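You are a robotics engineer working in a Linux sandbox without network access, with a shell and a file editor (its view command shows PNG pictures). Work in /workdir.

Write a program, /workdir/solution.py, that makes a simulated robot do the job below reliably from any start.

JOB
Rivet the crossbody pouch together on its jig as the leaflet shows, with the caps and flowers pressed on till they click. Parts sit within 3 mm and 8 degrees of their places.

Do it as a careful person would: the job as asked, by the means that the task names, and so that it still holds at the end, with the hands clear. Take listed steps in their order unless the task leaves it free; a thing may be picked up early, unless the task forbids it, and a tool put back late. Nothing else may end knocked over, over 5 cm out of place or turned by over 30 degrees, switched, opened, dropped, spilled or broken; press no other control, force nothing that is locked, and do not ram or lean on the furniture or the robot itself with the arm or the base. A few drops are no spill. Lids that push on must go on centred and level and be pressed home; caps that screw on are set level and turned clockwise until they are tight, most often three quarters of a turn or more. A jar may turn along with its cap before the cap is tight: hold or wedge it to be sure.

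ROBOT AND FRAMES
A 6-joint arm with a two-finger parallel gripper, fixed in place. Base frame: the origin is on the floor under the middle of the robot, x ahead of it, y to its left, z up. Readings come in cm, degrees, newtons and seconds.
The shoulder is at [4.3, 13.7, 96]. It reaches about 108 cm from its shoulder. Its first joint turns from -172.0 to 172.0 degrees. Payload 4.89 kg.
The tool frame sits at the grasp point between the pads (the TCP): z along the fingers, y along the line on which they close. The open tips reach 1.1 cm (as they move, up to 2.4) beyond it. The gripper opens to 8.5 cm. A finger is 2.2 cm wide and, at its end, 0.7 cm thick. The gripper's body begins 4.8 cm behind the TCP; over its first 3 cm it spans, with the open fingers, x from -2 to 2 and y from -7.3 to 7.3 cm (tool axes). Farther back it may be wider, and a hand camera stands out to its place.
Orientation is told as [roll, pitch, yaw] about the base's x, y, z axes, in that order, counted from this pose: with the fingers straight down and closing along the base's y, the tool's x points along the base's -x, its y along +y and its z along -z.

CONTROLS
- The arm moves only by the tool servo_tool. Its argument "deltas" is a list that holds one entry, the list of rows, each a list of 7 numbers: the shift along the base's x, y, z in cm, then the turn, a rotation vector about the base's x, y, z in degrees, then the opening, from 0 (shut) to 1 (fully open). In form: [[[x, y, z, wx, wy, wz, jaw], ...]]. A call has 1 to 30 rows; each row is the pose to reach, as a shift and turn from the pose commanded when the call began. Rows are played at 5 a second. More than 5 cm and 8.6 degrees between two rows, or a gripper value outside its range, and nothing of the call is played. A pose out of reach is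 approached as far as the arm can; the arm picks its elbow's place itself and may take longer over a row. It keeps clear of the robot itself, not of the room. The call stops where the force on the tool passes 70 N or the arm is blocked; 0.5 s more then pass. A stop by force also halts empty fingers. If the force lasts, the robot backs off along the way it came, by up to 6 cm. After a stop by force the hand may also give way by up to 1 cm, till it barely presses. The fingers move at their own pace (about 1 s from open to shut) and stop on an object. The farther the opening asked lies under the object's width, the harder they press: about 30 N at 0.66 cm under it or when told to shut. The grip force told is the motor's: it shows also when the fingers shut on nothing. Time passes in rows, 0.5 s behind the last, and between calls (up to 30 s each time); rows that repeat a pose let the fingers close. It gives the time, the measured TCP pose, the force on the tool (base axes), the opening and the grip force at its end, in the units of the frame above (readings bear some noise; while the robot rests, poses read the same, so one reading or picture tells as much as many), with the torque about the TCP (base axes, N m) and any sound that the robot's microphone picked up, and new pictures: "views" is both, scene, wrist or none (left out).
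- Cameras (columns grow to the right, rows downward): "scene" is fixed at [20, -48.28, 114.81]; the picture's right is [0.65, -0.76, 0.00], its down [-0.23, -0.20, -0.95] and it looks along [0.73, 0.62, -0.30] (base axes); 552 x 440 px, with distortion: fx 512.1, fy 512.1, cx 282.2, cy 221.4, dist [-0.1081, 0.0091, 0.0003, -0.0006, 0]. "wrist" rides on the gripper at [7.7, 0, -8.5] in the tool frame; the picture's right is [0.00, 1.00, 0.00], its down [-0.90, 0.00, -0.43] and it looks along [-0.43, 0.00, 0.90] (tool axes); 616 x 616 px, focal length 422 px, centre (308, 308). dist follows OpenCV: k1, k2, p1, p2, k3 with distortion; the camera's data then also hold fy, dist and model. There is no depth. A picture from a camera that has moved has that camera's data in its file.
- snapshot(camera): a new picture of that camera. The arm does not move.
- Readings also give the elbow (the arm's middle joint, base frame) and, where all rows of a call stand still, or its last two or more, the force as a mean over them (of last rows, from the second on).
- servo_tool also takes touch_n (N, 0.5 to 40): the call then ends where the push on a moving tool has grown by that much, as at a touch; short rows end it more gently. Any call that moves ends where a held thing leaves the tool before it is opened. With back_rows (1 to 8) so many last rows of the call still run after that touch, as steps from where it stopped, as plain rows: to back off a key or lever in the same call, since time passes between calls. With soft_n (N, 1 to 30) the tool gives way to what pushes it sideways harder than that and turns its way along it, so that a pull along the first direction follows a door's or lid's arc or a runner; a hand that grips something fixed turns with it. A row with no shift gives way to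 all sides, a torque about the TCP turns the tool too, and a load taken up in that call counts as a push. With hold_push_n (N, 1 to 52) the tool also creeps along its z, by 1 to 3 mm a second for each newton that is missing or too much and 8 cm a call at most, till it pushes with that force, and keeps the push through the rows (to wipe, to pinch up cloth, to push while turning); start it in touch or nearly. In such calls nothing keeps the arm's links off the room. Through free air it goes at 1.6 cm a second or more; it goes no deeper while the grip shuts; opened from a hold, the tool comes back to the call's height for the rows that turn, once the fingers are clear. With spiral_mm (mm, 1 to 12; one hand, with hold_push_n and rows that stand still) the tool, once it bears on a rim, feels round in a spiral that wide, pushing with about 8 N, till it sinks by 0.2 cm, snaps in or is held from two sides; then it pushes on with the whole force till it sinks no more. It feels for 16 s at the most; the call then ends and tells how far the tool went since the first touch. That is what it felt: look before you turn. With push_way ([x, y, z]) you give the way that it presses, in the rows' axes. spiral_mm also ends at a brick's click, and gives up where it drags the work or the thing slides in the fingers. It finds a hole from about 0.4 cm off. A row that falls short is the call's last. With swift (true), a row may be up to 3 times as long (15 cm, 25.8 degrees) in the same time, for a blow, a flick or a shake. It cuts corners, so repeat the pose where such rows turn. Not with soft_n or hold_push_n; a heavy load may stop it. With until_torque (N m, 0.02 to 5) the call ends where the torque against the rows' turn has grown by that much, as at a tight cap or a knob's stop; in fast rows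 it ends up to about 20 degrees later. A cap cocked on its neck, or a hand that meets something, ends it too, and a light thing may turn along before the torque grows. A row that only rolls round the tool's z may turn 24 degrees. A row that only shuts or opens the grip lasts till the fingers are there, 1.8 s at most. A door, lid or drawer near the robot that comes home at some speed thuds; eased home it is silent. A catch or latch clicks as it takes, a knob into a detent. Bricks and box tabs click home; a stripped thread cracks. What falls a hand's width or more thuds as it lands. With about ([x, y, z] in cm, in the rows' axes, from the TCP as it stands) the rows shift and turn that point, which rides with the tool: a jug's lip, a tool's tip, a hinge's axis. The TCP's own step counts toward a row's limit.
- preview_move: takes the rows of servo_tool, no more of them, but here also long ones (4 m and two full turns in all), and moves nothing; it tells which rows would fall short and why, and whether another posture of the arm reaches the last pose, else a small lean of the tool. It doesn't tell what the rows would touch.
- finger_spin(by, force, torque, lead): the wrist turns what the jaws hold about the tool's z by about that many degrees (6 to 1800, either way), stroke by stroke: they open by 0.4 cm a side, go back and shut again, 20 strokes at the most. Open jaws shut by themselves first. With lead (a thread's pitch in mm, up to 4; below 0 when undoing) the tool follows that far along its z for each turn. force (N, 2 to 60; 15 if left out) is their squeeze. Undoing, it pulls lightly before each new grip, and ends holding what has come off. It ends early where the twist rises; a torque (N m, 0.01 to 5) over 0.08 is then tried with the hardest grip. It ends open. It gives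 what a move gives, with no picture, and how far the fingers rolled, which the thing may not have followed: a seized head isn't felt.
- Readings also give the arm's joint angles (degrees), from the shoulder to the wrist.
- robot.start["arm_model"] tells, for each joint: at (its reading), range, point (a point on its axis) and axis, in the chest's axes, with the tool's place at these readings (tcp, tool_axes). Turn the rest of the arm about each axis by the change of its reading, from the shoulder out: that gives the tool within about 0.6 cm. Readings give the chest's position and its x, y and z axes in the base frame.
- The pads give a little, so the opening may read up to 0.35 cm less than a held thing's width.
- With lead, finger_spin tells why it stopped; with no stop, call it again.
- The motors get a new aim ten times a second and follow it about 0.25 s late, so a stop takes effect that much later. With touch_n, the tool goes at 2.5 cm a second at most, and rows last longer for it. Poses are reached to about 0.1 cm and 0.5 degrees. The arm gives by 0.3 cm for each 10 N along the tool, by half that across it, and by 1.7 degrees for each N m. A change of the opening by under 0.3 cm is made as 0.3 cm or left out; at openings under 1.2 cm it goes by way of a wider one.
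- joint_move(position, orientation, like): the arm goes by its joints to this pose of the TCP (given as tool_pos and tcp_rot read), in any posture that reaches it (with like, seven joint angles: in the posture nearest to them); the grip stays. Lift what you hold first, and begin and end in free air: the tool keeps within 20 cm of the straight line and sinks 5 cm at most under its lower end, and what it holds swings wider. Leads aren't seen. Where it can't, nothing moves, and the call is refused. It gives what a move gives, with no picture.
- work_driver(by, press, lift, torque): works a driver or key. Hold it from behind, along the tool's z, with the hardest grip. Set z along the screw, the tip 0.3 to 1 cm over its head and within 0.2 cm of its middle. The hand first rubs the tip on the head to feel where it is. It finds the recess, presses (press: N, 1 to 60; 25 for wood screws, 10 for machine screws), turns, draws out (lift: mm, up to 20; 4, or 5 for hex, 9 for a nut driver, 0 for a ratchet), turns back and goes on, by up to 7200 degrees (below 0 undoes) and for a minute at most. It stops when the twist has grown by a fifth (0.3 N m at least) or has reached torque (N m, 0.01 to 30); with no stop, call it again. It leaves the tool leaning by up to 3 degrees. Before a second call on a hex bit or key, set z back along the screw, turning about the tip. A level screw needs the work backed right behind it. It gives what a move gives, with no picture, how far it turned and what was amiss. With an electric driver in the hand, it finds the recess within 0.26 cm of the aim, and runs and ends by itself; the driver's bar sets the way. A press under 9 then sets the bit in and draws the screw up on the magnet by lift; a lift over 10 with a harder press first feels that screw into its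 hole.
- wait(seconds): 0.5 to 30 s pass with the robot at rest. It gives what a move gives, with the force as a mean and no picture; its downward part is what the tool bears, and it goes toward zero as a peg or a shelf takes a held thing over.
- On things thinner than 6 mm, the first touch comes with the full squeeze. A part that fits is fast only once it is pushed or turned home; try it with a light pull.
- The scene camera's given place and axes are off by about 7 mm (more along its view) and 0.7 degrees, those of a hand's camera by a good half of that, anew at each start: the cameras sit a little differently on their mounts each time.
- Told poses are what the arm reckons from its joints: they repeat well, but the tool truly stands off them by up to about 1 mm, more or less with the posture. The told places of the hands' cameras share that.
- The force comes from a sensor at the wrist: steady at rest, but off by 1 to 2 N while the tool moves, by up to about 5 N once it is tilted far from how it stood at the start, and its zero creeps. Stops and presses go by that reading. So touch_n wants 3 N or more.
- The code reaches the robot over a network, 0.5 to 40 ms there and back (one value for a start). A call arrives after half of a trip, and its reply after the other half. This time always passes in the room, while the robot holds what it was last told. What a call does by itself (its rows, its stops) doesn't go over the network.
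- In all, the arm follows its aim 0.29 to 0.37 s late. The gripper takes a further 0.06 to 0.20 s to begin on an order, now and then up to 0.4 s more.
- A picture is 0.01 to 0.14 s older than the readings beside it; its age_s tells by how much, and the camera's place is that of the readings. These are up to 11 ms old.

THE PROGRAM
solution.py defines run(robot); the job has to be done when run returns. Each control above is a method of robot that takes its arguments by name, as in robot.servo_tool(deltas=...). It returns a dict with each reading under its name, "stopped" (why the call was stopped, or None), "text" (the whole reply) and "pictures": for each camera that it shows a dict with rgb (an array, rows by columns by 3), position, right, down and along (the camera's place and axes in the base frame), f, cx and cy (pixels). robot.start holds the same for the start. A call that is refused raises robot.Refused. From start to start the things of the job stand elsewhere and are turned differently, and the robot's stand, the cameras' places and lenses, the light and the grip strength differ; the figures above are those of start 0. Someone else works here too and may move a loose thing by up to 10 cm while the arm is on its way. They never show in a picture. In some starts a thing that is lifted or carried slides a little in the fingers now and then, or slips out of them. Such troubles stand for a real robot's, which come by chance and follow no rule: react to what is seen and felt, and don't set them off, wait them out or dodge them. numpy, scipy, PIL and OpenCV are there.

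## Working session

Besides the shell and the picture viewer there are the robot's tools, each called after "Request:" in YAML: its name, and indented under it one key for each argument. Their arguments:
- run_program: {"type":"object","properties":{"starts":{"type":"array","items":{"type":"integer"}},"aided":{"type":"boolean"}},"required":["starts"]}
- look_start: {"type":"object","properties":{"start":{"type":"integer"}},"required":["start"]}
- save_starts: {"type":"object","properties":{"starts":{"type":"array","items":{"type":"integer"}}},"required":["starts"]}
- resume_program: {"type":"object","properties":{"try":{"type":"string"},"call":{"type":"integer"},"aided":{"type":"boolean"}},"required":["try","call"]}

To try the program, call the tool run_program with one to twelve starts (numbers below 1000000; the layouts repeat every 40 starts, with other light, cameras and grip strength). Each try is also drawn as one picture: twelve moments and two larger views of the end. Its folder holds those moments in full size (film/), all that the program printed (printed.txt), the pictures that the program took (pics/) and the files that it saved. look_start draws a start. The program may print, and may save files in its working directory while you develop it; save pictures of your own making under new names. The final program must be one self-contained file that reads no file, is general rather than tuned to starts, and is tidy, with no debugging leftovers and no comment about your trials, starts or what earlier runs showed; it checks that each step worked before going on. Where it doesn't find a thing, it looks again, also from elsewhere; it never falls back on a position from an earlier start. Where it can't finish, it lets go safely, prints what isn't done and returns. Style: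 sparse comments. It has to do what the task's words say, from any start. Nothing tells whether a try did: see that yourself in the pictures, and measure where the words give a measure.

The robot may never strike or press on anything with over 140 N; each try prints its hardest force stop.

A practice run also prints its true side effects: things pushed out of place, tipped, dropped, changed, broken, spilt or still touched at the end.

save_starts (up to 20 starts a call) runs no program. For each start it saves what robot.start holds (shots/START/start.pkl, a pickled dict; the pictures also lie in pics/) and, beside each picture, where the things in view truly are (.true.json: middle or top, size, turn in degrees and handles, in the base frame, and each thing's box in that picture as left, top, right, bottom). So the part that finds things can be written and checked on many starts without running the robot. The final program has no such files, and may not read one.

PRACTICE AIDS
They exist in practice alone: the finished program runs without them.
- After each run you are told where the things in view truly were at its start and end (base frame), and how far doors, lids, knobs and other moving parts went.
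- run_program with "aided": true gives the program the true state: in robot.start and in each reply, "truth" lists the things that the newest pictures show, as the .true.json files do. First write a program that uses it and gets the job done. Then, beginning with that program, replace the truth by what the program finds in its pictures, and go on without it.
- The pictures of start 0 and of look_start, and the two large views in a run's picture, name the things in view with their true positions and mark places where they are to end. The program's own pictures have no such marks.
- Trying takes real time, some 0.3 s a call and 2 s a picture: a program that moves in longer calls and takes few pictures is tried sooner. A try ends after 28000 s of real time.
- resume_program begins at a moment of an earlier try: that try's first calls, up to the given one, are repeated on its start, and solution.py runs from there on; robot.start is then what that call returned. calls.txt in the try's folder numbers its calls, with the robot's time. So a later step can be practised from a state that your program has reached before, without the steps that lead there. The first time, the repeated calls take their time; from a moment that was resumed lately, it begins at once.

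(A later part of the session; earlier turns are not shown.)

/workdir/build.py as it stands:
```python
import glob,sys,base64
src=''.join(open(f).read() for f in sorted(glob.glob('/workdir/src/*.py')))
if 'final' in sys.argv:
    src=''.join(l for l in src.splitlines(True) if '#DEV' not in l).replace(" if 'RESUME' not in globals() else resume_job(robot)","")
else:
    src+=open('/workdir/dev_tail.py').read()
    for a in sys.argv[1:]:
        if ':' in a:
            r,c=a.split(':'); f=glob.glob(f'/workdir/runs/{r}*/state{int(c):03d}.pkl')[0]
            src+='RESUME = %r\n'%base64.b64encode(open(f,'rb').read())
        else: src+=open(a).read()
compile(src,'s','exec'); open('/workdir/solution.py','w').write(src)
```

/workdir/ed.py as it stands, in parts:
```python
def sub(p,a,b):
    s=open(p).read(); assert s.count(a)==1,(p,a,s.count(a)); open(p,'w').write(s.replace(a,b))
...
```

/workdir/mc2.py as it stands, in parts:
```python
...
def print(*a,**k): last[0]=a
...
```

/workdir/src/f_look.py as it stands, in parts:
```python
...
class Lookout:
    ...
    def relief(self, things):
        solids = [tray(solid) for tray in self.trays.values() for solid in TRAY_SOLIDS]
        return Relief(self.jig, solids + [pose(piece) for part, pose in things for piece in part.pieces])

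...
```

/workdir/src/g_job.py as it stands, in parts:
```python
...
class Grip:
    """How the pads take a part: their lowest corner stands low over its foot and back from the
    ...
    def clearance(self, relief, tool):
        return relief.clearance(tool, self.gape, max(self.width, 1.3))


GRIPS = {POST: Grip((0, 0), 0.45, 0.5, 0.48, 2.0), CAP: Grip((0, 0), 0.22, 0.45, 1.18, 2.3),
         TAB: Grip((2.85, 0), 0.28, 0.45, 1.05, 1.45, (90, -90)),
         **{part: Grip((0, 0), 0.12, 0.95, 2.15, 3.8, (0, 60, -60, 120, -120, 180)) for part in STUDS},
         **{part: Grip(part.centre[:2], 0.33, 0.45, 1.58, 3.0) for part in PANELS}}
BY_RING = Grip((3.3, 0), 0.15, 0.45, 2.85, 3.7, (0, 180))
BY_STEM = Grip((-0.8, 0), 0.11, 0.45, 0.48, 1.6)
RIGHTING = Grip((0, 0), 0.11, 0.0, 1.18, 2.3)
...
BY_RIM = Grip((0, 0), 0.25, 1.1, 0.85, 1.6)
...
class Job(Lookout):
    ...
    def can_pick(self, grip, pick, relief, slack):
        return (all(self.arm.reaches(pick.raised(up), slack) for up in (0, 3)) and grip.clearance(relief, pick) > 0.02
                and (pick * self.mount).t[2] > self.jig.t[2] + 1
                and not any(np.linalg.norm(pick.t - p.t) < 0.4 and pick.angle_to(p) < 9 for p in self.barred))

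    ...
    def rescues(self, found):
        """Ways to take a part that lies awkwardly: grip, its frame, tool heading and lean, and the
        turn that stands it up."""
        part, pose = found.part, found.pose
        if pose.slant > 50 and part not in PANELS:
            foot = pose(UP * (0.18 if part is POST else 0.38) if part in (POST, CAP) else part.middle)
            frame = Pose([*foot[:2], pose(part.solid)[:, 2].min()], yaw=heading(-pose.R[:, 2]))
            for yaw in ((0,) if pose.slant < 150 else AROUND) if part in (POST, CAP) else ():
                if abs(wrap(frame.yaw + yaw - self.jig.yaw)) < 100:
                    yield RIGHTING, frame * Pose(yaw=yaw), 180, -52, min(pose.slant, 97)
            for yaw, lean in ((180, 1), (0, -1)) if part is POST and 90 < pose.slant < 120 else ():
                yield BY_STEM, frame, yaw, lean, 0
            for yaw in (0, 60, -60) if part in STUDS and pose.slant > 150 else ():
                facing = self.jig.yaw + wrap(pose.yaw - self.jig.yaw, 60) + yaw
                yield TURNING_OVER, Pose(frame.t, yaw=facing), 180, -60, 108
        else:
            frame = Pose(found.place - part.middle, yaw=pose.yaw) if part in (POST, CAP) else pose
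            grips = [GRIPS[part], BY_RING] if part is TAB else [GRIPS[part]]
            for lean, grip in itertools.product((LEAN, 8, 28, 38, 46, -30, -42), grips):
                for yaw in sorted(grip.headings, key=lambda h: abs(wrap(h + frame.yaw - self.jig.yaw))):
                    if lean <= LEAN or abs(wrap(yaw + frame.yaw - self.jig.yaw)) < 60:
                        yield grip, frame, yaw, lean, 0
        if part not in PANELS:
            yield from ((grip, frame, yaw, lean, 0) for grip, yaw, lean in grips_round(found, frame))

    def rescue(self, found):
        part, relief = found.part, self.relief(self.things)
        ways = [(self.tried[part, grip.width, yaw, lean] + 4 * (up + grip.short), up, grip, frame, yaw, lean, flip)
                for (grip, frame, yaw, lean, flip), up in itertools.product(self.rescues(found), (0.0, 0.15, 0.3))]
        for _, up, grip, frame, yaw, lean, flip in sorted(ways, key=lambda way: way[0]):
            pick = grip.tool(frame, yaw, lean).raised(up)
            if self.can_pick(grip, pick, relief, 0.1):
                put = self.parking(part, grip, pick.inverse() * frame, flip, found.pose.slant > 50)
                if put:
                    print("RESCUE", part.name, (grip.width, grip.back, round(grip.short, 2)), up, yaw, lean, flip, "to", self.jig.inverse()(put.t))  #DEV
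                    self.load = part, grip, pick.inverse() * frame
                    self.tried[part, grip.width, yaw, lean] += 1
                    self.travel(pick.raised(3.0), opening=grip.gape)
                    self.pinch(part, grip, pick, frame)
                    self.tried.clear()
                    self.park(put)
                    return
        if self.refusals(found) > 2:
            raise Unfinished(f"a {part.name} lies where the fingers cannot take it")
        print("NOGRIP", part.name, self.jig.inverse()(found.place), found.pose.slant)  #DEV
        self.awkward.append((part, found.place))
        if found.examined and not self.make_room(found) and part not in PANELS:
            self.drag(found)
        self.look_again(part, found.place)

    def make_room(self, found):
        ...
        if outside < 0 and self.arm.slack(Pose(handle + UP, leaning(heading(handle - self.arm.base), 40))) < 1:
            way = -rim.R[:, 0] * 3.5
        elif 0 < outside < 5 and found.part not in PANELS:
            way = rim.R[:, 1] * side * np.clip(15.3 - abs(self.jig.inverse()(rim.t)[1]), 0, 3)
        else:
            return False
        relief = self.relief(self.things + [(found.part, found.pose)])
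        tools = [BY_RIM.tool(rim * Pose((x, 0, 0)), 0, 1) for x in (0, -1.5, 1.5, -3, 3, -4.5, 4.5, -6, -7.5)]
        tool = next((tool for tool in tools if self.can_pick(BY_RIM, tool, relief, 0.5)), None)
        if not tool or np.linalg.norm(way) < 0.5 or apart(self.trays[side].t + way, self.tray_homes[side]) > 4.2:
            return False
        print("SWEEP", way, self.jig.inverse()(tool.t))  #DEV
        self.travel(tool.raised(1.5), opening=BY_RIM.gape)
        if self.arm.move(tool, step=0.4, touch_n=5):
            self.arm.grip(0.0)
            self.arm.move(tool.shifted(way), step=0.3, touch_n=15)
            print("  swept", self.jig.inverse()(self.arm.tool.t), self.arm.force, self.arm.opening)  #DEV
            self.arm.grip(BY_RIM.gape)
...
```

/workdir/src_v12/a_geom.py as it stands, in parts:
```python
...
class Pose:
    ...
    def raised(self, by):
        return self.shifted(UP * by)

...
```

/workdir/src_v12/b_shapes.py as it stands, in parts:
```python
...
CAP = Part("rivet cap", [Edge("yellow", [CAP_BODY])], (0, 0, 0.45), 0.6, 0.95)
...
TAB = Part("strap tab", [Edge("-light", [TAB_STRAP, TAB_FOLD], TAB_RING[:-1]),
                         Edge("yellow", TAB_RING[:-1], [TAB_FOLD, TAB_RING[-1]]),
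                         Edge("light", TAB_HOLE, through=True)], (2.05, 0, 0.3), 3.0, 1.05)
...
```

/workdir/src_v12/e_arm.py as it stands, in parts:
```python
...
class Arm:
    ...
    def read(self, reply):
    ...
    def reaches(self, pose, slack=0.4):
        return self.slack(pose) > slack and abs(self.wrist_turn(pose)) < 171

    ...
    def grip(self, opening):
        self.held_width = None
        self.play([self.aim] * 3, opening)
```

```bash
cd /workdir && python - <<'E'
import glob,re
for f in sorted(glob.glob('runs/0[3-5]*/log.txt')):
    L=open(f).read().splitlines()
    for i,l in enumerate(L):
        m=re.match(r'RESCUE (\w+ \w+) \(([\d.]+), ([-\d.]+), (?:np.float64\()?([\d.]+)\)?\) ([\d.]+) (-?[\d.]+) (-?[\d.]+) ([\d.]+)',l)
        if m:
            w,b,sh,up,yaw,lean,flip=map(float,m.groups()[1:])
            if up+sh>0.1:
                nxt=[x[:70] for x in L[i+1:i+5] if x.startswith(('grip','TROUBLE'))]
                prev=[x for x in L[max(0,i-4):i] if x.startswith('EXAM')]
                sl=re.findall(r'\]\), (\d+),',prev[-1]) if prev else ''
                print(f[5:17],m.group(1),w,b,'short',sh,'up',up,'lean',lean,sl,[x[:45] if x.startswith('TR') else x.split('[')[0] for x in nxt])
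E
```

```text
037_start129 yellow flower 2.9 0.7 short 0.25 up 0.15 lean 18.0 ['17'] ['grip yellow flower 1.88 5.2 ']
037_start129 yellow flower 2.9 0.7 short 0.54 up 0.0 lean 30.0 ['16'] ['grip yellow flower 2.24 13.6 ']
037_start130 rivet cap 1.2 1.1 short 0.16 up 0.0 lean 1.0 ['0'] ['grip rivet cap 1.19 36.2 ']
037_start134 rivet cap 1.2 1.85 short 0.35 up 0.0 lean -8.0 ['15'] ['grip rivet cap 1.12 29.1 ']
038_start163 rivet post 0.48 0.5 short 0.0 up 0.15 lean -42.0 ['0'] ['grip rivet post 0.49 28.1 ']
038_start163 rivet post 0.48 0.5 short 0.0 up 0.3 lean -42.0 ['0'] ['grip rivet post 0.49 28.4 ']
038_start169 rivet post 0.48 0.5 short 0.0 up 0.15 lean -30.0 ['0'] ['grip rivet post 0.48 21.1 ']
038_start183 rivet cap 1.18 0.45 short 0.0 up 0.15 lean -30.0 ['0'] ['grip rivet cap 1.19 24.1 ']
039_start162 rivet cap 1.18 0.45 short 0.0 up 0.3 lean -42.0 ['0'] ['grip rivet cap 1.08 25.9 ']
039_start163 rivet post 0.48 0.5 short 0.0 up 0.3 lean -30.0 ['0'] ['grip rivet post 0.49 28.4 ']
039_start163 rivet post 0.48 0.5 short 0.0 up 0.3 lean -30.0  ['grip rivet post 0.49 27.8 ']
039_start163 rivet cap 1.2 0.35 short 0.32 up 0.15 lean -30.0 ['180'] ['grip rivet cap 1.12 30.5 ']
039_start169 rivet post 0.48 0.5 short 0.0 up 0.3 lean -30.0 ['0'] ['grip rivet post 0.48 20.7 ']
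039_start169 rivet post 0.48 0.5 short 0.0 up 0.3 lean -30.0  ['grip rivet post 0.48 20.9 ']
039_start169 rivet cap 1.2 0.35 short 0.15 up 0.0 lean 1.0 ['0'] ['grip rivet cap 1.12 23.8 ']
039_start170 rivet post 1.2 0.35 short 0.03 up 0.3 lean 30.0  ['grip rivet post 0.0 21.8 ', 'TROUBLE post 4 the fingers missed the rivet p']
039_start170 rivet cap 1.2 0.7 short 0.12 up 0.0 lean 1.0 ['180'] ['grip rivet cap 1.16 31.2 ']
040_start203 rivet post 0.48 0.5 short 0.0 up 0.3 lean -30.0 ['0'] ['grip rivet post 0.48 27.3 ']
040_start203 rivet post 0.48 0.5 short 0.0 up 0.3 lean -30.0  ['grip rivet post 0.48 26.8 ']
040_start203 rivet cap 1.0 0.35 short 0.28 up 0.15 lean 1.0 ['90'] ['grip rivet cap 0.97 29.8 ']
040_start203 rivet cap 1.2 0.35 short 0.12 up 0.0 lean 1.0 ['180'] ['grip rivet cap 1.21 29.7 ']
040_start209 rivet post 0.48 0.5 short 0.0 up 0.15 lean -30.0 ['0'] ['grip rivet post 0.48 39.2 ']
040_start209 rivet post 0.48 0.5 short 0.0 up 0.3 lean -30.0  ['grip rivet post 0.48 39.3 ']
040_start209 rivet cap 1.2 1.85 short 0.14 up 0.0 lean 1.0 ['180'] ['grip rivet cap 1.12 41.8 ']
040_start209 rivet cap 1.2 1.85 short 0.33 up 0.0 lean 18.0 [] ['grip rivet cap 1.12 41.6 ']
041_start135 rivet cap 1.2 0.7 short 0.12 up 0.0 lean 1.0 ['180'] ['grip rivet cap 1.12 26.5 ']
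041_start135 pink flower 2.9 0.7 short 0.14 up 0.0 lean 1.0 ['30'] ['grip pink flower 2.16 14.5 ']
041_start138 yellow flower 3.1 1.1 short 0.1 up 0.3 lean -8.0 ['33'] ['grip yellow flower 2.11 15.9 ']
041_start138 pink flower 2.9 0.7 short 0.14 up 0.0 lean 1.0 ['31'] ['grip pink flower 2.18 16.3 ']
044_start136 pink flower 2.9 1.1 short 0.44 up 0.15 lean 18.0 ['0'] ['grip pink flower 2.09 18.6 ', 'TROUBLE pink flower the part left the fingers']
044_start136 pink flower 2.9 1.1 short 0.03 up 0.15 lean -18.0 ['0'] ['grip pink flower 2.16 18.6 ', 'TROUBLE pink flower the part left the fingers']
044_start136 pink flower 3.1 1.5 short 0.08 up 0.3 lean -18.0 ['0'] ['grip pink flower 1.67 2.7 ']
044_start136 pink flower 3.1 1.1 short 0.36 up 0.3 lean 18.0  ['grip pink flower 2.05 13.8 ']
044_start143 rivet post 0.48 0.5 short 0.0 up 0.15 lean -42.0 ['0'] ['grip rivet post 0.49 23.9 ']
044_start143 pink flower 2.9 0.35 short 0.11 up 0.3 lean 30.0 ['0'] ['grip pink flower 2.13 15.7 ']
044_start145 rivet cap 1.2 1.5 short 0.6 up 0.3 lean 30.0 ['90'] ['grip rivet cap 0.0 24.2 ', 'TROUBLE cap 1 the fingers missed the rivet ca']
044_start145 rivet cap 1.2 1.5 short 0.6 up 0.3 lean -30.0 ['90'] ['grip rivet cap 0.0 23.9 ', 'TROUBLE cap 6 the fingers missed the rivet ca']
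044_start147 rivet cap 1.18 0.45 short 0.0 up 0.15 lean 18.0 ['0'] ['grip rivet cap 1.2 42.9 ']
044_start147 rivet cap 1.2 0.35 short 0.12 up 0.0 lean 1.0 ['180'] ['grip rivet cap 1.2 43.0 ']
044_start147 pink flower 2.9 0.35 short 0.11 up 0.0 lean 30.0 ['40'] ['grip pink flower 2.09 20.9 ']
046_start140 yellow flower 2.15 0.95 short 0.0 up 0.15 lean -42.0  ['grip yellow flower 2.0 12.6 ', 'TROUBLE yellow flower the part left the finge']
049_start178 rivet post 1.2 0.35 short 0.0 up 0.15 lean 18.0  ['grip rivet post 1.16 43.7 ']
052_start110 rivet cap 1.18 0.45 short 0.0 up 0.15 lean 38.0 ['0'] ['grip rivet cap 0.0 26.5 ', 'TROUBLE cap 5 the fingers missed the rivet ca']
052_start110 rivet cap 1.2 1.5 short 0.63 up 0.3 lean 18.0 ['0'] ['grip rivet cap 0.0 26.9 ', 'TROUBLE cap 5 the fingers missed the rivet ca']
052_start110 rivet cap 1.2 1.5 short 0.63 up 0.3 lean -18.0 ['0'] ['grip rivet cap 0.0 26.8 ', 'TROUBLE cap 5 the fingers missed the rivet ca']
```

```bash
cd /workdir && cp -r src src_v13 && python - <<'E'
from ed import *
sub(G,'''        tool = next((tool for tool in tools if self.can_pick(BY_RIM, tool, relief, 0.5)), None)
''','''        tool = next((t for t in tools if self.arm.reaches(t.raised(3)) and relief.clearance(t, BY_RIM.gape) > 0), None)
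''')
sub(G,'''BY_STEM = ''','''BY_SKIRT = Grip((0, 0), 0.12, 0.4, 1.18, 2.3)
BY_STEM = ''')
sub(G,'''            grips = [GRIPS[part], BY_RING] if part is TAB else [GRIPS[part]]
''','''            grips = {TAB: [GRIPS[TAB], BY_RING], CAP: [BY_SKIRT]}.get(part, [GRIPS[part]])
''')
sub(G,'''in itertools.product(self.rescues(found), (0.0, 0.15, 0.3))]
''','''in self.rescues(found) for up in (0.0, 0.15, 0.3)
                if up + grip.short < 0.7]
''')
sub(G,'''for (grip, frame, yaw, lean, flip), up in self.rescues''','''for grip, frame, yaw, lean, flip in self.rescues''')
E
sed -n '/def rescue(self/,/def make_room/p' src/g_job.py; awk 'length>120 && !/#DEV/' src/*.py
python build.py
```

```text
    def rescue(self, found):
        part, relief = found.part, self.relief(self.things)
        ways = [(self.tried[part, grip.width, yaw, lean] + 4 * (up + grip.short), up, grip, frame, yaw, lean, flip)
                for grip, frame, yaw, lean, flip in self.rescues(found) for up in (0.0, 0.15, 0.3)
                if up + grip.short < 0.7]
        for _, up, grip, frame, yaw, lean, flip in sorted(ways, key=lambda way: way[0]):
            pick = grip.tool(frame, yaw, lean).raised(up)
            if self.can_pick(grip, pick, relief, 0.1):
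                put = self.parking(part, grip, pick.inverse() * frame, flip, found.pose.slant > 50)
                if put:
                    print("RESCUE", part.name, (grip.width, grip.back, round(grip.short, 2)), up, yaw, lean, flip, "to", self.jig.inverse()(put.t))  #DEV
                    self.load = part, grip, pick.inverse() * frame
                    self.tried[part, grip.width, yaw, lean] += 1
                    self.travel(pick.raised(3.0), opening=grip.gape)
                    self.pinch(part, grip, pick, frame)
                    self.tried.clear()
                    self.park(put)
                    return
        if self.refusals(found) > 2:
            raise Unfinished(f"a {part.name} lies where the fingers cannot take it")
        print("NOGRIP", part.name, self.jig.inverse()(found.place), found.pose.slant)  #DEV
        self.awkward.append((part, found.place))
        if found.examined and not self.make_room(found) and part not in PANELS:
            self.drag(found)
        self.look_again(part, found.place)

    def make_room(self, found):
```

Request:
run_program:
  starts: [150,190,230,270,231,232,233,234]

```text
start 150: the program ran to its end; ended at 519 s after 250 calls; force stops 0; side effects: none; picture: runs/053_start150/film.png
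truly, at the start (base frame, cm): rivet post middle [78.8, 9.2, 76.3], turned -87.0 degrees; rivet post middle [79.0, 5.0, 76.3], turned -87.0 degrees; rivet post middle [79.2, 0.8, 76.3], turned -87.0 degrees; rivet post middle [83.0, 9.4, 76.3], turned -87.0 degrees; rivet post middle [83.2, 5.2, 76.3], turned -87.0 degrees; rivet post middle [83.4, 1.0, 76.3], turned -87.0 degrees; back panel middle [87.1, 62.4, 76.2], turned -87.0 degrees; tall pocket middle [87.4, 48.3, 76.2], turned -87.0 degrees; short pocket middle [91.5, -9.5, 76.2], turned -87.0 degrees; strap tab middle [80.6, -6.2, 76.0], turned -87.0 degrees; strap tab middle [81.0, -13.2, 76.0], turned -87.0 degrees; rivet cap middle [87.2, 9.6, 76.0], turned -87.0 degrees; rivet cap middle [87.4, 5.4, 76.0], turned -87.0 degrees; rivet cap middle [87.6, 1.2, 76.0], turned -87.0 degrees; rivet cap middle [91.4, 9.8, 76.0], turned -87.0 degrees; rivet cap middle [91.6, 5.6, 76.0], turned -87.0 degrees
truly, at the end (base frame, cm): back panel middle [94.1, 26.5, 77.1], turned -90.0 degrees; tall pocket middle [92.1, 26.5, 77.3], turned -90.0 degrees; short pocket middle [90.1, 26.4, 77.6], turned -90.0 degrees; strap tab middle [98.8, 33.1, 77.5], turned 90.0 degrees; strap tab middle [98.8, 19.9, 77.5], turned -90.0 degrees; rivet cap middle [98.8, 22.1, 77.7], turned -87.0 degrees; rivet cap middle [94.8, 22.1, 77.7], turned -87.0 degrees; rivet cap middle [85.3, 30.9, 77.7], turned -87.0 degrees; rivet cap middle [98.8, 30.9, 77.7], turned -87.0 degrees; rivet cap middle [94.8, 30.9, 77.7], turned -87.0 degrees; rivet cap middle [85.3, 22.1, 77.7], turned -87.0 degrees; felt flower middle [88.2, 28.0, 77.8], turned -90.0 degrees; felt flower middle [90.0, 24.5, 77.8], turned -90.0 degrees; rivet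 jig middle [94.0, 26.5, 76.1], turned -90.0 degrees; crossbody pouch leaflet middle [118.5, 26.5, 88.3], turned -90.0 degrees; rivet tray middle [87.2, -2.2, 75.6], turned -87.0 degrees
Done: the pouch is riveted together.

start 190: the program ran to its end; ended at 501 s after 232 calls; force stops 0; side effects: none; picture: runs/053_start190/film.png
truly, at the start (base frame, cm): rivet post middle [83.4, 1.0, 76.3], turned -87.0 degrees; back panel middle [87.1, 62.4, 76.2], turned -87.0 degrees; tall pocket middle [87.4, 48.3, 76.2], turned -87.0 degrees; short pocket middle [91.5, -9.5, 76.2], turned -87.0 degrees; strap tab middle [80.6, -6.2, 76.0], turned -87.0 degrees; strap tab middle [81.0, -13.2, 76.0], turned -87.0 degrees; rivet cap middle [87.2, 9.6, 76.0], turned -87.0 degrees; rivet cap middle [87.4, 5.4, 76.0], turned -87.0 degrees; rivet cap middle [87.6, 1.2, 76.0], turned -87.0 degrees; rivet cap middle [91.4, 9.8, 76.0], turned -87.0 degrees; rivet cap middle [91.6, 5.6, 76.0], turned -87.0 degrees; rivet cap middle [91.8, 1.4, 76.0], turned -87.0 degrees; felt flower middle [95.1, 9.2, 76.1], turned -87.0 degrees; felt flower middle [95.4, 3.2, 76.1], turned -87.0 degrees
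truly, at the end (base frame, cm): back panel middle [94.1, 26.5, 77.1], turned -90.0 degrees; tall pocket middle [92.1, 26.5, 77.3], turned -90.0 degrees; short pocket middle [90.1, 26.4, 77.6], turned -90.0 degrees; strap tab middle [98.8, 33.0, 77.5], turned 90.0 degrees; strap tab middle [98.9, 19.9, 77.5], turned -92.0 degrees; rivet cap middle [98.8, 22.1, 77.7], turned -87.0 degrees; rivet cap middle [94.8, 22.1, 77.7], turned -87.0 degrees; rivet cap middle [85.3, 30.9, 77.7], turned -87.0 degrees; rivet cap middle [98.8, 30.9, 77.7], turned -87.0 degrees; rivet cap middle [94.8, 30.9, 77.7], turned -87.0 degrees; rivet cap middle [85.3, 22.1, 77.7], turned -87.0 degrees; felt flower middle [88.2, 28.0, 77.8], turned -91.0 degrees; felt flower middle [90.0, 24.5, 77.8], turned -90.0 degrees; rivet jig middle [94.0, 26.5, 76.1], turned -90.0 degrees; crossbody pouch leaflet middle [118.5, 26.5, 88.3], turned -90.0 degrees; rivet tray middle [87.2, -2.2, 75.6], turned -87.0 degrees
truly, parts that move: sewing pedal turns from 0 (shut) to 11 (open) degrees: -0 at the start, -0 to -0 on the way, -0 at the end
Done: the pouch is riveted together.

start 230: the program ran to its end; ended at 597 s after 273 calls; force stops 0; side effects: none; picture: runs/053_start230/film.png
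truly, at the start (base frame, cm): rivet post middle [78.8, 9.1, 76.3], turned -87.0 degrees; rivet post middle [79.0, 5.0, 76.3], turned -87.0 degrees; rivet post middle [79.2, 0.8, 76.3], turned -87.0 degrees; rivet post middle [83.0, 9.4, 76.3], turned -87.0 degrees; rivet post middle [83.2, 5.2, 76.3], turned -87.0 degrees; rivet post middle [83.4, 1.0, 76.3], turned -87.0 degrees; back panel middle [87.1, 62.3, 76.2], turned -87.0 degrees; tall pocket middle [87.5, 48.3, 76.2], turned -87.0 degrees; short pocket middle [91.5, -9.6, 76.2], turned -87.0 degrees; strap tab middle [80.6, -6.2, 76.0], turned -87.0 degrees; strap tab middle [81.0, -13.2, 76.0], turned -87.0 degrees; rivet cap middle [87.2, 9.6, 76.0], turned -87.0 degrees; rivet cap middle [87.4, 5.4, 76.0], turned -87.0 degrees; rivet cap middle [87.6, 1.2, 76.0], turned -87.0 degrees; rivet cap middle [91.4, 9.8, 76.0], turned -87.0 degrees; rivet cap middle [91.6, 5.6, 76.0], turned -87.0 degrees
truly, at the end (base frame, cm): back panel middle [94.1, 26.5, 77.1], turned -90.0 degrees; tall pocket middle [92.1, 26.5, 77.3], turned -90.0 degrees; short pocket middle [90.1, 26.5, 77.6], turned -90.0 degrees; strap tab middle [98.8, 33.1, 77.5], turned 90.0 degrees; strap tab middle [98.8, 19.9, 77.5], turned -90.0 degrees; rivet cap middle [98.8, 22.0, 77.7], turned -87.0 degrees; rivet cap middle [94.8, 22.1, 77.7], turned -87.0 degrees; rivet cap middle [85.3, 30.9, 77.7], turned -87.0 degrees; rivet cap middle [98.8, 30.9, 77.7], turned -87.0 degrees; rivet cap middle [94.8, 30.9, 77.7], turned -87.0 degrees; rivet cap middle [85.3, 22.1, 77.7], turned -87.0 degrees; felt flower middle [88.1, 28.1, 77.8], turned -90.0 degrees; felt flower middle [90.0, 24.6, 77.8], turned -90.0 degrees; rivet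 jig middle [94.0, 26.5, 76.1], turned -90.0 degrees; crossbody pouch leaflet middle [118.5, 26.5, 88.3], turned -90.0 degrees; rivet tray middle [87.2, -2.3, 75.6], turned -87.0 degrees
Done: the pouch is riveted together.

start 270: the program ran to its end; ended at 518 s after 247 calls; force stops 0; side effects: none; picture: runs/053_start270/film.png
truly, at the start (base frame, cm): rivet post middle [78.8, 9.1, 76.3], turned -87.0 degrees; rivet post middle [79.0, 5.0, 76.3], turned -87.0 degrees; rivet post middle [79.2, 0.8, 76.3], turned -87.0 degrees; rivet post middle [83.0, 9.4, 76.3], turned -87.0 degrees; rivet post middle [83.2, 5.2, 76.3], turned -87.0 degrees; rivet post middle [83.4, 1.0, 76.3], turned -87.0 degrees; back panel middle [87.1, 62.3, 76.2], turned -87.0 degrees; tall pocket middle [87.5, 48.3, 76.2], turned -87.0 degrees; short pocket middle [91.5, -9.6, 76.2], turned -87.0 degrees; strap tab middle [80.6, -6.2, 76.0], turned -87.0 degrees; strap tab middle [81.0, -13.2, 76.0], turned -87.0 degrees; rivet cap middle [87.2, 9.6, 76.0], turned -87.0 degrees; rivet cap middle [87.4, 5.4, 76.0], turned -87.0 degrees; rivet cap middle [87.6, 1.2, 76.0], turned -87.0 degrees; rivet cap middle [91.4, 9.8, 76.0], turned -87.0 degrees; rivet cap middle [91.6, 5.6, 76.0], turned -87.0 degrees
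truly, at the end (base frame, cm): back panel middle [94.1, 26.5, 77.1], turned -90.0 degrees; tall pocket middle [92.1, 26.5, 77.3], turned -90.0 degrees; short pocket middle [90.1, 26.6, 77.6], turned -90.0 degrees; strap tab middle [98.8, 33.0, 77.5], turned 90.0 degrees; strap tab middle [98.8, 19.9, 77.5], turned -93.0 degrees; rivet cap middle [98.8, 22.0, 77.7], turned -59.0 degrees; rivet cap middle [94.8, 22.1, 77.7], turned -87.0 degrees; rivet cap middle [85.3, 30.9, 77.7], turned -86.0 degrees; rivet cap middle [98.8, 30.8, 77.7], turned -87.0 degrees; rivet cap middle [94.8, 30.9, 77.7], turned -86.0 degrees; rivet cap middle [85.3, 22.1, 77.7], turned -86.0 degrees; felt flower middle [88.2, 28.2, 77.8], turned -91.0 degrees; felt flower middle [90.0, 24.7, 77.8], turned -88.0 degrees; rivet jig middle [94.0, 26.5, 76.1], turned -90.0 degrees; crossbody pouch leaflet middle [118.5, 26.5, 88.3], turned -90.0 degrees; rivet tray middle [87.2, -2.3, 75.6], turned -87.0 degrees
truly, parts that move: sewing pedal turns from 0 (shut) to 11 (open) degrees: -0 at the start, -0 to -0 on the way, -0 at the end
Done: the pouch is riveted together.

start 231: the program ran to its end; ended at 454 s after 221 calls; force stops 0; side effects: none; picture: runs/053_start231/film.png
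truly, at the start (base frame, cm): rivet post middle [79.5, 5.0, 76.3], turned -92.0 degrees; rivet post middle [79.4, 0.8, 76.3], turned -92.0 degrees; rivet post middle [79.2, -3.4, 76.3], turned -92.0 degrees; rivet post middle [83.7, 4.8, 76.3], turned -92.0 degrees; back panel middle [88.0, 57.5, 76.2], turned -90.0 degrees; tall pocket middle [87.6, 43.5, 76.2], turned -90.0 degrees; short pocket middle [90.5, -14.8, 76.2], turned -92.0 degrees; strap tab middle [80.0, -10.5, 76.0], turned -92.0 degrees; strap tab middle [79.7, -17.5, 76.0], turned -92.0 degrees; rivet cap middle [87.9, 4.6, 76.0], turned -92.0 degrees; rivet cap middle [87.8, 0.4, 76.0], turned -92.0 degrees; rivet cap middle [87.6, -3.8, 76.0], turned -92.0 degrees; rivet cap middle [92.1, 4.5, 76.0], turned -92.0 degrees; rivet cap middle [92.0, 0.3, 76.0], turned -92.0 degrees; rivet cap middle [91.8, -3.9, 76.0], turned -92.0 degrees; felt flower middle [95.8, 3.5, 76.1], turned -92.0 degrees
truly, at the end (base frame, cm): back panel middle [94.1, 21.5, 77.1], turned -90.0 degrees; tall pocket middle [92.2, 21.5, 77.3], turned -90.0 degrees; short pocket middle [90.1, 21.4, 77.6], turned -90.0 degrees; strap tab middle [98.8, 28.0, 77.5], turned 90.0 degrees; strap tab middle [98.8, 14.9, 77.5], turned -93.0 degrees; rivet cap middle [98.8, 17.1, 77.7], turned -92.0 degrees; rivet cap middle [94.8, 17.1, 77.7], turned -92.0 degrees; rivet cap middle [85.3, 25.9, 77.7], turned -92.0 degrees; rivet cap middle [98.8, 25.9, 77.7], turned -92.0 degrees; rivet cap middle [94.8, 25.9, 77.7], turned -92.0 degrees; rivet cap middle [85.3, 17.1, 77.7], turned -91.0 degrees; felt flower middle [88.2, 23.0, 77.8], turned -89.0 degrees; felt flower middle [90.0, 19.5, 77.8], turned -88.0 degrees; rivet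 jig middle [94.0, 21.5, 76.1], turned -90.0 degrees; crossbody pouch leaflet middle [118.5, 21.5, 88.3], turned -90.0 degrees; panel tray middle [88.0, 50.5, 75.6], turned -90.0 degrees
Done: the pouch is riveted together.

start 232: the program ran to its end; ended at 488 s after 232 calls; force stops 0; side effects: none; picture: runs/053_start232/film.png
truly, at the start (base frame, cm): rivet post middle [78.7, -8.8, 76.3], turned -91.0 degrees; rivet post middle [78.6, -13.0, 76.3], turned -91.0 degrees; rivet post middle [78.5, -17.2, 76.3], turned -91.0 degrees; rivet post middle [82.9, -8.9, 76.3], turned -91.0 degrees; rivet post middle [82.8, -13.1, 76.3], turned -91.0 degrees; rivet post middle [82.7, -17.3, 76.3], turned -91.0 degrees; back panel middle [88.2, 43.6, 76.2], turned -90.0 degrees; tall pocket middle [87.9, 29.6, 76.2], turned -90.0 degrees; short pocket middle [90.0, -28.4, 76.2], turned -91.0 degrees; strap tab middle [79.4, -24.2, 76.0], turned -91.0 degrees; strap tab middle [79.3, -31.2, 76.0], turned -91.0 degrees; rivet cap middle [87.1, -9.0, 76.0], turned -91.0 degrees; rivet cap middle [87.0, -13.2, 76.0], turned -91.0 degrees; rivet cap middle [86.9, -17.4, 76.0], turned -91.0 degrees; rivet cap middle [91.3, -9.1, 76.0], turned -91.0 degrees; rivet cap middle [91.2, -13.3, 76.0], turned -91.0 degrees
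truly, at the end (base frame, cm): back panel middle [94.0, 6.5, 77.1], turned -90.0 degrees; tall pocket middle [92.1, 6.5, 77.3], turned -90.0 degrees; short pocket middle [90.2, 6.5, 77.6], turned -90.0 degrees; strap tab middle [98.7, 13.1, 77.5], turned 91.0 degrees; strap tab middle [98.8, -0.1, 77.5], turned -92.0 degrees; rivet cap middle [98.8, 2.1, 77.7], turned -91.0 degrees; rivet cap middle [94.8, 2.1, 77.7], turned -92.0 degrees; rivet cap middle [85.3, 10.9, 77.7], turned -92.0 degrees; rivet cap middle [98.8, 10.9, 77.7], turned -91.0 degrees; rivet cap middle [94.8, 10.9, 77.7], turned -92.0 degrees; rivet cap middle [85.3, 2.1, 77.7], turned -92.0 degrees; felt flower middle [88.3, 8.1, 77.8], turned -91.0 degrees; felt flower middle [90.1, 4.6, 77.8], turned -90.0 degrees; rivet jig middle [94.0, 6.5, 76.1], turned -90.0 degrees; crossbody pouch leaflet middle [118.5, 6.5, 88.3], turned -90.0 degrees; rivet tray middle [86.3, -20.8, 75.6], turned -91.0 degrees
Done: the pouch is riveted together.

start 233: the program ran to its end; ended at 651 s after 301 calls; force stops 0; side effects: none; picture: runs/053_start233/film.png
truly, at the start (base frame, cm): rivet post middle [64.9, -14.3, 76.3], turned -88.0 degrees; rivet post middle [68.9, -10.0, 76.3], turned -88.0 degrees; rivet post middle [69.1, -14.2, 76.3], turned -88.0 degrees; back panel middle [71.9, 47.7, 76.2], turned -93.0 degrees; tall pocket middle [70.9, 33.8, 76.2], turned -93.0 degrees; short pocket middle [76.9, -24.8, 76.2], turned -88.0 degrees; strap tab middle [66.1, -21.3, 76.0], turned -88.0 degrees; strap tab middle [66.4, -28.3, 76.0], turned -88.0 degrees; rivet cap middle [73.1, -9.9, 76.0], turned -88.0 degrees; rivet cap middle [73.3, -14.0, 76.0], turned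 -88.0 degrees; rivet cap middle [77.2, -5.5, 76.0], turned -88.0 degrees; rivet cap middle [77.3, -9.7, 76.0], turned -88.0 degrees; felt flower middle [80.9, -6.2, 76.1], turned -88.0 degrees; felt flower middle [81.1, -12.2, 76.1], turned -88.0 degrees
truly, at the end (base frame, cm): back panel middle [79.1, 11.5, 77.1], turned -91.0 degrees; tall pocket middle [77.2, 11.5, 77.3], turned -90.0 degrees; short pocket middle [75.1, 11.4, 77.6], turned -90.0 degrees; strap tab middle [83.8, 18.0, 77.5], turned 90.0 degrees; strap tab middle [83.8, 4.9, 77.5], turned -91.0 degrees; rivet cap middle [83.8, 7.1, 77.7], turned -88.0 degrees; rivet cap middle [79.8, 7.1, 77.7], turned -88.0 degrees; rivet cap middle [70.3, 15.9, 77.7], turned -88.0 degrees; rivet cap middle [83.8, 15.9, 77.7], turned -80.0 degrees; rivet cap middle [79.8, 15.9, 77.7], turned -87.0 degrees; rivet cap middle [70.3, 7.1, 77.7], turned -88.0 degrees; felt flower middle [73.2, 13.0, 77.8], turned -91.0 degrees; felt flower middle [75.0, 9.5, 77.8], turned -90.0 degrees; rivet jig middle [79.0, 11.5, 76.1], turned -90.0 degrees; crossbody pouch leaflet middle [103.5, 11.5, 88.3], turned -90.0 degrees; rivet tray middle [72.8, -17.5, 75.6], turned -88.0 degrees
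truly, parts that move: sewing pedal turns from 0 (shut) to 11 (open) degrees: -0 at the start, -0 to -0 on the way, -0 at the end
Done: the pouch is riveted together.

start 234: the program ran to its end; ended at 537 s after 247 calls; force stops 0; side effects: none; picture: runs/053_start234/film.png
truly, at the start (base frame, cm): rivet post middle [80.0, 4.8, 76.3], turned -94.0 degrees; rivet post middle [79.7, 0.6, 76.3], turned -94.0 degrees; rivet post middle [79.4, -3.6, 76.3], turned -94.0 degrees; rivet post middle [84.2, 4.5, 76.3], turned -94.0 degrees; rivet post middle [83.9, 0.3, 76.3], turned -94.0 degrees; rivet post middle [83.6, -3.9, 76.3], turned -94.0 degrees; back panel middle [87.2, 55.5, 76.2], turned -92.0 degrees; tall pocket middle [86.4, 41.5, 76.2], turned -92.0 degrees; short pocket middle [90.4, -15.3, 76.2], turned -94.0 degrees; strap tab middle [80.0, -10.7, 76.0], turned -94.0 degrees; strap tab middle [79.5, -17.6, 76.0], turned -94.0 degrees; rivet cap middle [88.4, 4.2, 76.0], turned -94.0 degrees; rivet cap middle [88.1, 0.0, 76.0], turned -94.0 degrees; rivet cap middle [87.8, -4.2, 76.0], turned -94.0 degrees; rivet cap middle [92.5, 3.9, 76.0], turned -94.0 degrees; rivet cap middle [92.3, -0.2, 76.0], turned -94.0 degrees
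truly, at the end (base frame, cm): back panel middle [94.0, 21.4, 77.1], turned -90.0 degrees; tall pocket middle [92.1, 21.5, 77.3], turned -90.0 degrees; short pocket middle [90.1, 21.5, 77.6], turned -90.0 degrees; strap tab middle [98.8, 28.0, 77.5], turned 90.0 degrees; strap tab middle [98.8, 14.9, 77.5], turned -92.0 degrees; rivet cap middle [98.8, 17.0, 77.7], turned -95.0 degrees; rivet cap middle [94.8, 17.1, 77.7], turned -94.0 degrees; rivet cap middle [85.3, 25.9, 77.7], turned -94.0 degrees; rivet cap middle [98.8, 25.8, 77.7], turned -94.0 degrees; rivet cap middle [94.8, 25.9, 77.7], turned -115.0 degrees; rivet cap middle [85.3, 17.1, 77.7], turned -94.0 degrees; felt flower middle [88.2, 23.1, 77.8], turned -90.0 degrees; felt flower middle [90.0, 19.6, 77.8], turned -89.0 degrees; rivet jig middle [94.0, 21.5, 76.1], turned -90.0 degrees; crossbody pouch leaflet middle [118.5, 21.5, 88.3], turned -90.0 degrees; panel tray middle [87.0, 48.5, 75.6], turned -92.0 degrees
Done: the pouch is riveted together.
```

```bash
cd /workdir && for r in runs/053_start*; do echo "$r snaps $(grep -c 'heard.*snap' $r/log.txt)"; grep "RESCUE\|TROUBLE\|NOGRIP\|DRAG\|SWEEP\|swept\|BAD\|NOTRAY\|NOTE\|thud" $r/log.txt | cut -c1-150; done
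```

```text
runs/053_start150 snaps 8
NOGRIP back panel [ 1.39 35.9  -0.67] 0.11826936602410446
NOGRIP back panel [ 1.43 35.9  -0.7 ] 0.12610818068718177
SWEEP [-3.49 -0.21 -0.  ] [ 2.92 14.36  1.78]
  swept [-0.53 14.21  1.75] [ 0.7 -0.6 -0.1] 0.51
runs/053_start190 snaps 8
NOGRIP back panel [ 1.26 35.83 -0.67] 0.06842757461457116
NOGRIP back panel [ 1.27 35.84 -0.67] 0.08045194422857109
SWEEP [-3.49 -0.19 -0.  ] [ 2.82 14.29  1.78]
  swept [-0.68 14.12  1.8 ] [ 0.7  0.6 -0.3] 0.53
runs/053_start230 snaps 8
NOGRIP back panel [ 1.26 35.85 -0.64] 0.1610890448942173
NOGRIP back panel [ 1.26 35.84 -0.64] 0.15432509933828448
SWEEP [-3.49 -0.19 -0.  ] [ 2.85 14.35  1.78]
  swept [-0.66 14.16  1.8 ] [0.8 0.4 0.1] 0.53
BAD v43 back panel [-0.08 -0.91  1.2 ] 3.686363869582675 3.180460998409245 [0.35 0.32]
BAD v44 back panel [0.05 0.15 1.07] 4.169098306113436 -0.4634736036554443 [1.   0.93]
RESCUE back panel (1.58, 0.45, 0.0) 0.0 30 38 0 to [ 5.07 32.95  2.02]
runs/053_start231 snaps 8
runs/053_start232 snaps 8
TROUBLE post 4 the part left the fingers v18 [ -6.99 -19.43   3.8 ] 0.0
runs/053_start233 snaps 8
TROUBLE post 2 the part left the fingers v12 [ 2.84 -7.76  5.35] 0.0
RESCUE rivet post (1.2, 0.35, 0.0) 0.0 -180 18.0 0 to [ -2.15 -20.19   1.85]
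RESCUE rivet post (1.18, 0.0, 0.0) 0.0 180 -52 97 to [ -3.36 -20.96   1.67]
TROUBLE post 2 the part left the fingers v29 [ -1.67 -20.95   3.71] 0.0
TROUBLE short pocket the part left the fingers v61 [  9.39 -28.05   8.28] 0.0
runs/053_start234 snaps 8
TROUBLE post 6 the part left the fingers v24 [ -1.99 -12.13   5.34] 0.0
TROUBLE back panel the part left the fingers v36 [11.79 17.45  8.18] 0.0
runs/053_start270 snaps 8
NOGRIP back panel [ 1.16 35.8  -0.69] 0.07037780383345314
NOGRIP back panel [ 1.11 35.78 -0.65] 0.01468238780812646
SWEEP [-3.5  -0.18 -0.  ] [ 2.66 14.28  1.78]
  swept [-0.79 14.09  1.78] [1.7 0.4 1. ] 0.51
```

View /workdir/runs/053_start190/film.png

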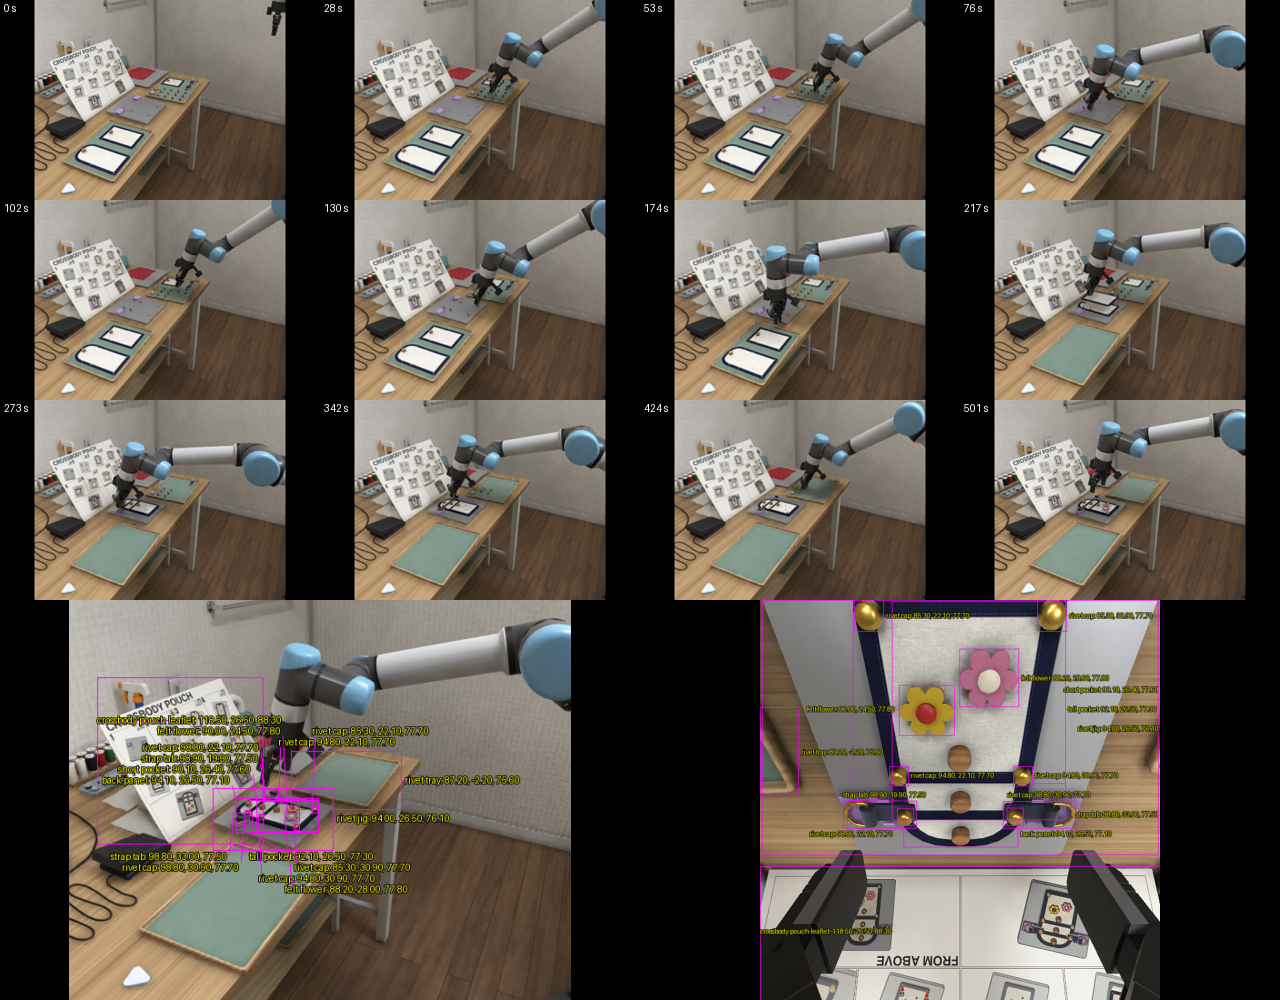

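```bash
cd /workdir && sed -n '/SWEEP/,/step 7/p' runs/053_start230/log.txt | cut -c1-230; echo; sed -n '/SWEEP/,/step 7/p' runs/053_start150/log.txt | cut -c1-230
```

```text
SWEEP [-3.49 -0.19 -0.  ] [ 2.85 14.35  1.78]
  swept [-0.66 14.16  1.8 ] [0.8 0.4 0.1] 0.53
note v37 [('bpa', -2.1, 35.9), ('tpo', -1.3, 21.9)] odd []
note v38 [] odd []
note v39 [] odd []
== step 6 call 80 t 185.3
plan back panel 0.9 42.0 24 3 0.34
close v40 back panel [75.02 61.95 75.56] d [-0.04 -0.06  0.03] [-0.42 -0.26 -0.11] [1.   0.9  0.65] [124  51 114]
plan back panel 0.9 40.0 45 3 0.35
grip back panel 1.6 43.2 [ 0.   -0.01  0.03] [-1.8  -2.94  2.22] 17.2
hand v41 back panel [85.26 26.34 81.78] d [-0.08 -0.09  0.03] [0.09 0.02 0.05] [0.96 0.83 0.49] [120  82  70]
  twist 0.051011590797628514 0.5393672942595059
hand v42 back panel [85.43 26.42 78.58] d [ 0.09  0.06 -0.05] [0.3  0.26 0.28] [0.98 0.94 0.32] [121  82  69]
  twist 0.28337886287263814 0.5679568380117631
  probe [0. 0. 0.] [-0.01  0.01  1.58] [0.01 0.06 0.86] [-0.16  0.04 -0.11] [-1.7 -2.3  2.4]
  laid [-0.    0.03  0.27] [ 0.16 -0.06  0.02] [-2.3 -2.5  6.7]
after v43 back panel [85.24 25.56 77.7 ] d [-0.09  0.01  0.26] [-1.74  3.25  3.23] [0.35 0.32 0.6 ] [125  82 115]
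BAD v43 back panel [-0.08 -0.91  1.2 ] 3.686363869582675 3.180460998409245 [0.35 0.32]
after v44 back panel [85.37 26.62 77.57] d [0.07 0.06 0.24] [-2.96  2.94 -0.39] [1.   0.93 1.  ] [440 487  55]
BAD v44 back panel [0.05 0.15 1.07] 4.169098306113436 -0.4634736036554443 [1.   0.93]
note v45 [] odd []
note v46 [('bpa', 8.2, 0.1)] odd []
EXAMINED v49 back panel [8.19 0.1  0.9 ] [('back panel', array([0.03, 0.15, 1.14]), 4, 0, 2.79)]
== step 6 call 99 t 233.1
plan back panel 0.9 24.0 12 0 0.57
RESCUE back panel (1.58, 0.45, 0.0) 0.0 30 38 0 to [ 5.07 32.95  2.02]
grip back panel 1.57 42.6 [0.07 0.02 0.02] [-2.45 -1.11  1.95] 43.7
note v50 [('bpa', -2.2, 33.1)] odd []
note v51 [] odd []
EXAMINED v54 back panel [-2.25 33.07 -0.68] [('back panel', array([-10.34,  32.65,  -0.88]), 0, 3, 2.9)]
== step 6 call 113 t 269.7
after v55 rivet post [98.91 30.91 76.2 ] d [ 0.1   0.02 -0.  ] [ 0.39  0.54 -0.  ] [1.] [62]
after v55 rivet post [98.91 22.08 76.2 ] d [ 0.1 -0.  -0. ] [ 0.02  0.49 -0.  ] [0.98] [62]
after v55 rivet post [94.9  30.92 76.2 ] d [ 0.08  0.05 -0.  ] [-0.12 -0.54  0.  ] [1.] [67]
after v55 rivet post [94.91 22.07 76.2 ] d [ 0.08  0.   -0.  ] [-0.87 -0.75  0.  ] [1.] [67]
after v55 rivet post [85.34 30.93 76.2 ] d [ 0.01  0.04 -0.  ] [ 1.27 -0.99 -0.  ] [1.] [88]
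after v55 rivet post [85.32 22.03 76.2 ] d [-0.01 -0.03 -0.  ] [-0.61 -0.87 -0.  ] [1.] [89]
== step 6 call 114 t 273.8
plan back panel 0.9 34.0 24 3 0.35
close v56 back panel [74.91 59.08 75.59] d [-0.03 -0.02 -0.01] [-0.46 -0.06  0.  ] [0.99 0.99 0.74] [126  76 112]
plan back panel 0.9 34.0 24 3 0.33
grip back panel 1.6 42.7 [ 0.02 -0.03  0.01] [-2.17 -1.98  1.88] 17.8
hand v57 back panel [85.27 26.48 81.83] d [-0.01 -0.01 -0.02] [ 0.27 -0.08  0.05] [0.97 0.56 0.51] [119  43  72]
  twist 0.04611781353230526 0.5923180903994792
hand v58 back panel [85.3  26.45 78.51] d [-0. -0.  0.] [ 0.01 -0.03  0.  ] [0.96 0.58 0.51] [119  43  72]
  twist 0.0012558861305080882 0.6235983796456694
  probe [0. 0. 0.] [-0.   -0.03  1.56] [0.01 0.01 0.84] [ 0.17 -0.34  0.08] [-2.  -1.6  1.8]
  laid [-0.01 -0.01  0.04] [ 0.05 -0.28  0.12] [-1.9 -1.   3.7]
after v59 back panel [85.31 26.45 76.46] d [-0.01 -0.01  0.01] [-0.43 -0.18  0.02] [0.9  0.87 0.68] [125  75 113]
== step 7 call 125 t 297.9

SWEEP [-3.49 -0.21 -0.  ] [ 2.92 14.36  1.78]
  swept [-0.53 14.21  1.75] [ 0.7 -0.6 -0.1] 0.51
note v37 [('bpa', -2.0, 36.0), ('tpo', -1.2, 22.0)] odd []
note v38 [] odd []
note v39 [] odd []
== step 6 call 82 t 183.0
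plan back panel 0.9 42.0 24 3 0.32
close v40 back panel [74.97 61.83 75.5 ] d [-0.   -0.11 -0.01] [-0.23 -0.03  0.07] [0.98 1.   0.65] [131  78 106]
plan back panel 0.9 42.0 24 3 0.31
grip back panel 1.6 33.6 [0.04 0.   0.03] [-0.29 -1.49 -0.05] 19.1
hand v41 back panel [85.42 27.44 80.76] d [-0.   -0.04  0.02] [ 1.   -3.44 -3.52] [0.98 0.95 0.52] [128  75  66]
  twist -3.552106133699823 0.6522073447727611
hand v42 back panel [85.29 26.49 78.48] d [-0. -0.  0.] [-0.03  0.02 -0.04] [0.98 0.93 0.52] [128  75  65]
  twist -0.04321126452228441 0.6533380927267441
  probe [0. 0. 0.] [-0.    0.04  1.55] [-0.04  0.    0.84] [ 0.03 -0.06 -0.06] [-0.3 -1.7 -0.1]
  laid [-0.04  0.03  0.06] [ 0.03 -0.06 -0.06] [-0.1 -1.7  0.4]
after v43 back panel [85.28 26.48 76.46] d [-0.04  0.03  0.03] [-0.45 -0.02  0.07] [0.88 0.78 0.71] [132  86 107]
== step 7 call 93 t 207.0
```

```bash
cd /workdir && cp -r src src_v14
python build.py final && cp solution.py final_v14.py && wc solution.py && awk 'length>120' solution.py | wc -l; grep -n "DEV\|RESUME\|log_\|pickle\|open(\|truth\|print(" solution.py; grep -n "#" solution.py; python -m pyflakes solution.py 2>&1 | head; python -c "import ast;ast.parse(open('solution.py').read())"; tail -20 solution.py
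```

```text
 1574  9601 78918 solution.py
0
1559:                print(f"{step.name.capitalize()}: {reason}. Trying again.")
1570:        print(f"Not done: {', '.join(left) or 'the last look'} ({reason}).")
1574:        print("Done: the pouch is riveted together.")
77:# Shapes are unions of convex point sets. The jig's x runs from its near sockets to the far ones.
161:# A tab's x runs from its hole to its ring.
1114:            continue  # pinched aslant, a flower tips up
1391:        rest = step.rest + 0.22 * (part in STUDS)  # a squeezed flower's hole is too narrow to go right down
1415:        way = turn([0, 0, arm.bearing(start)]) @ [-0.08, 0, -1]  # the arm gives outward under the load
python3.13: No module named pyflakes
                else:
                    self.attempt(step)
                    self.unsure |= step.done and step.name in ("post 6", "right tab")
            except Trouble as reason:
                print(f"{step.name.capitalize()}: {reason}. Trying again.")
                trouble = True
        self.inspect()


def run(robot):
    job = Job(robot)
    try:
        job.work()
    except Exception as reason:
        left = [step.name for step in job.steps if not step.done] if job.steps else ["the whole job"]
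        print(f"Not done: {', '.join(left) or 'the last look'} ({reason}).")
        with contextlib.suppress(robot.Refused):
            job.release()
    else:
        print("Done: the pouch is riveted together.")
```

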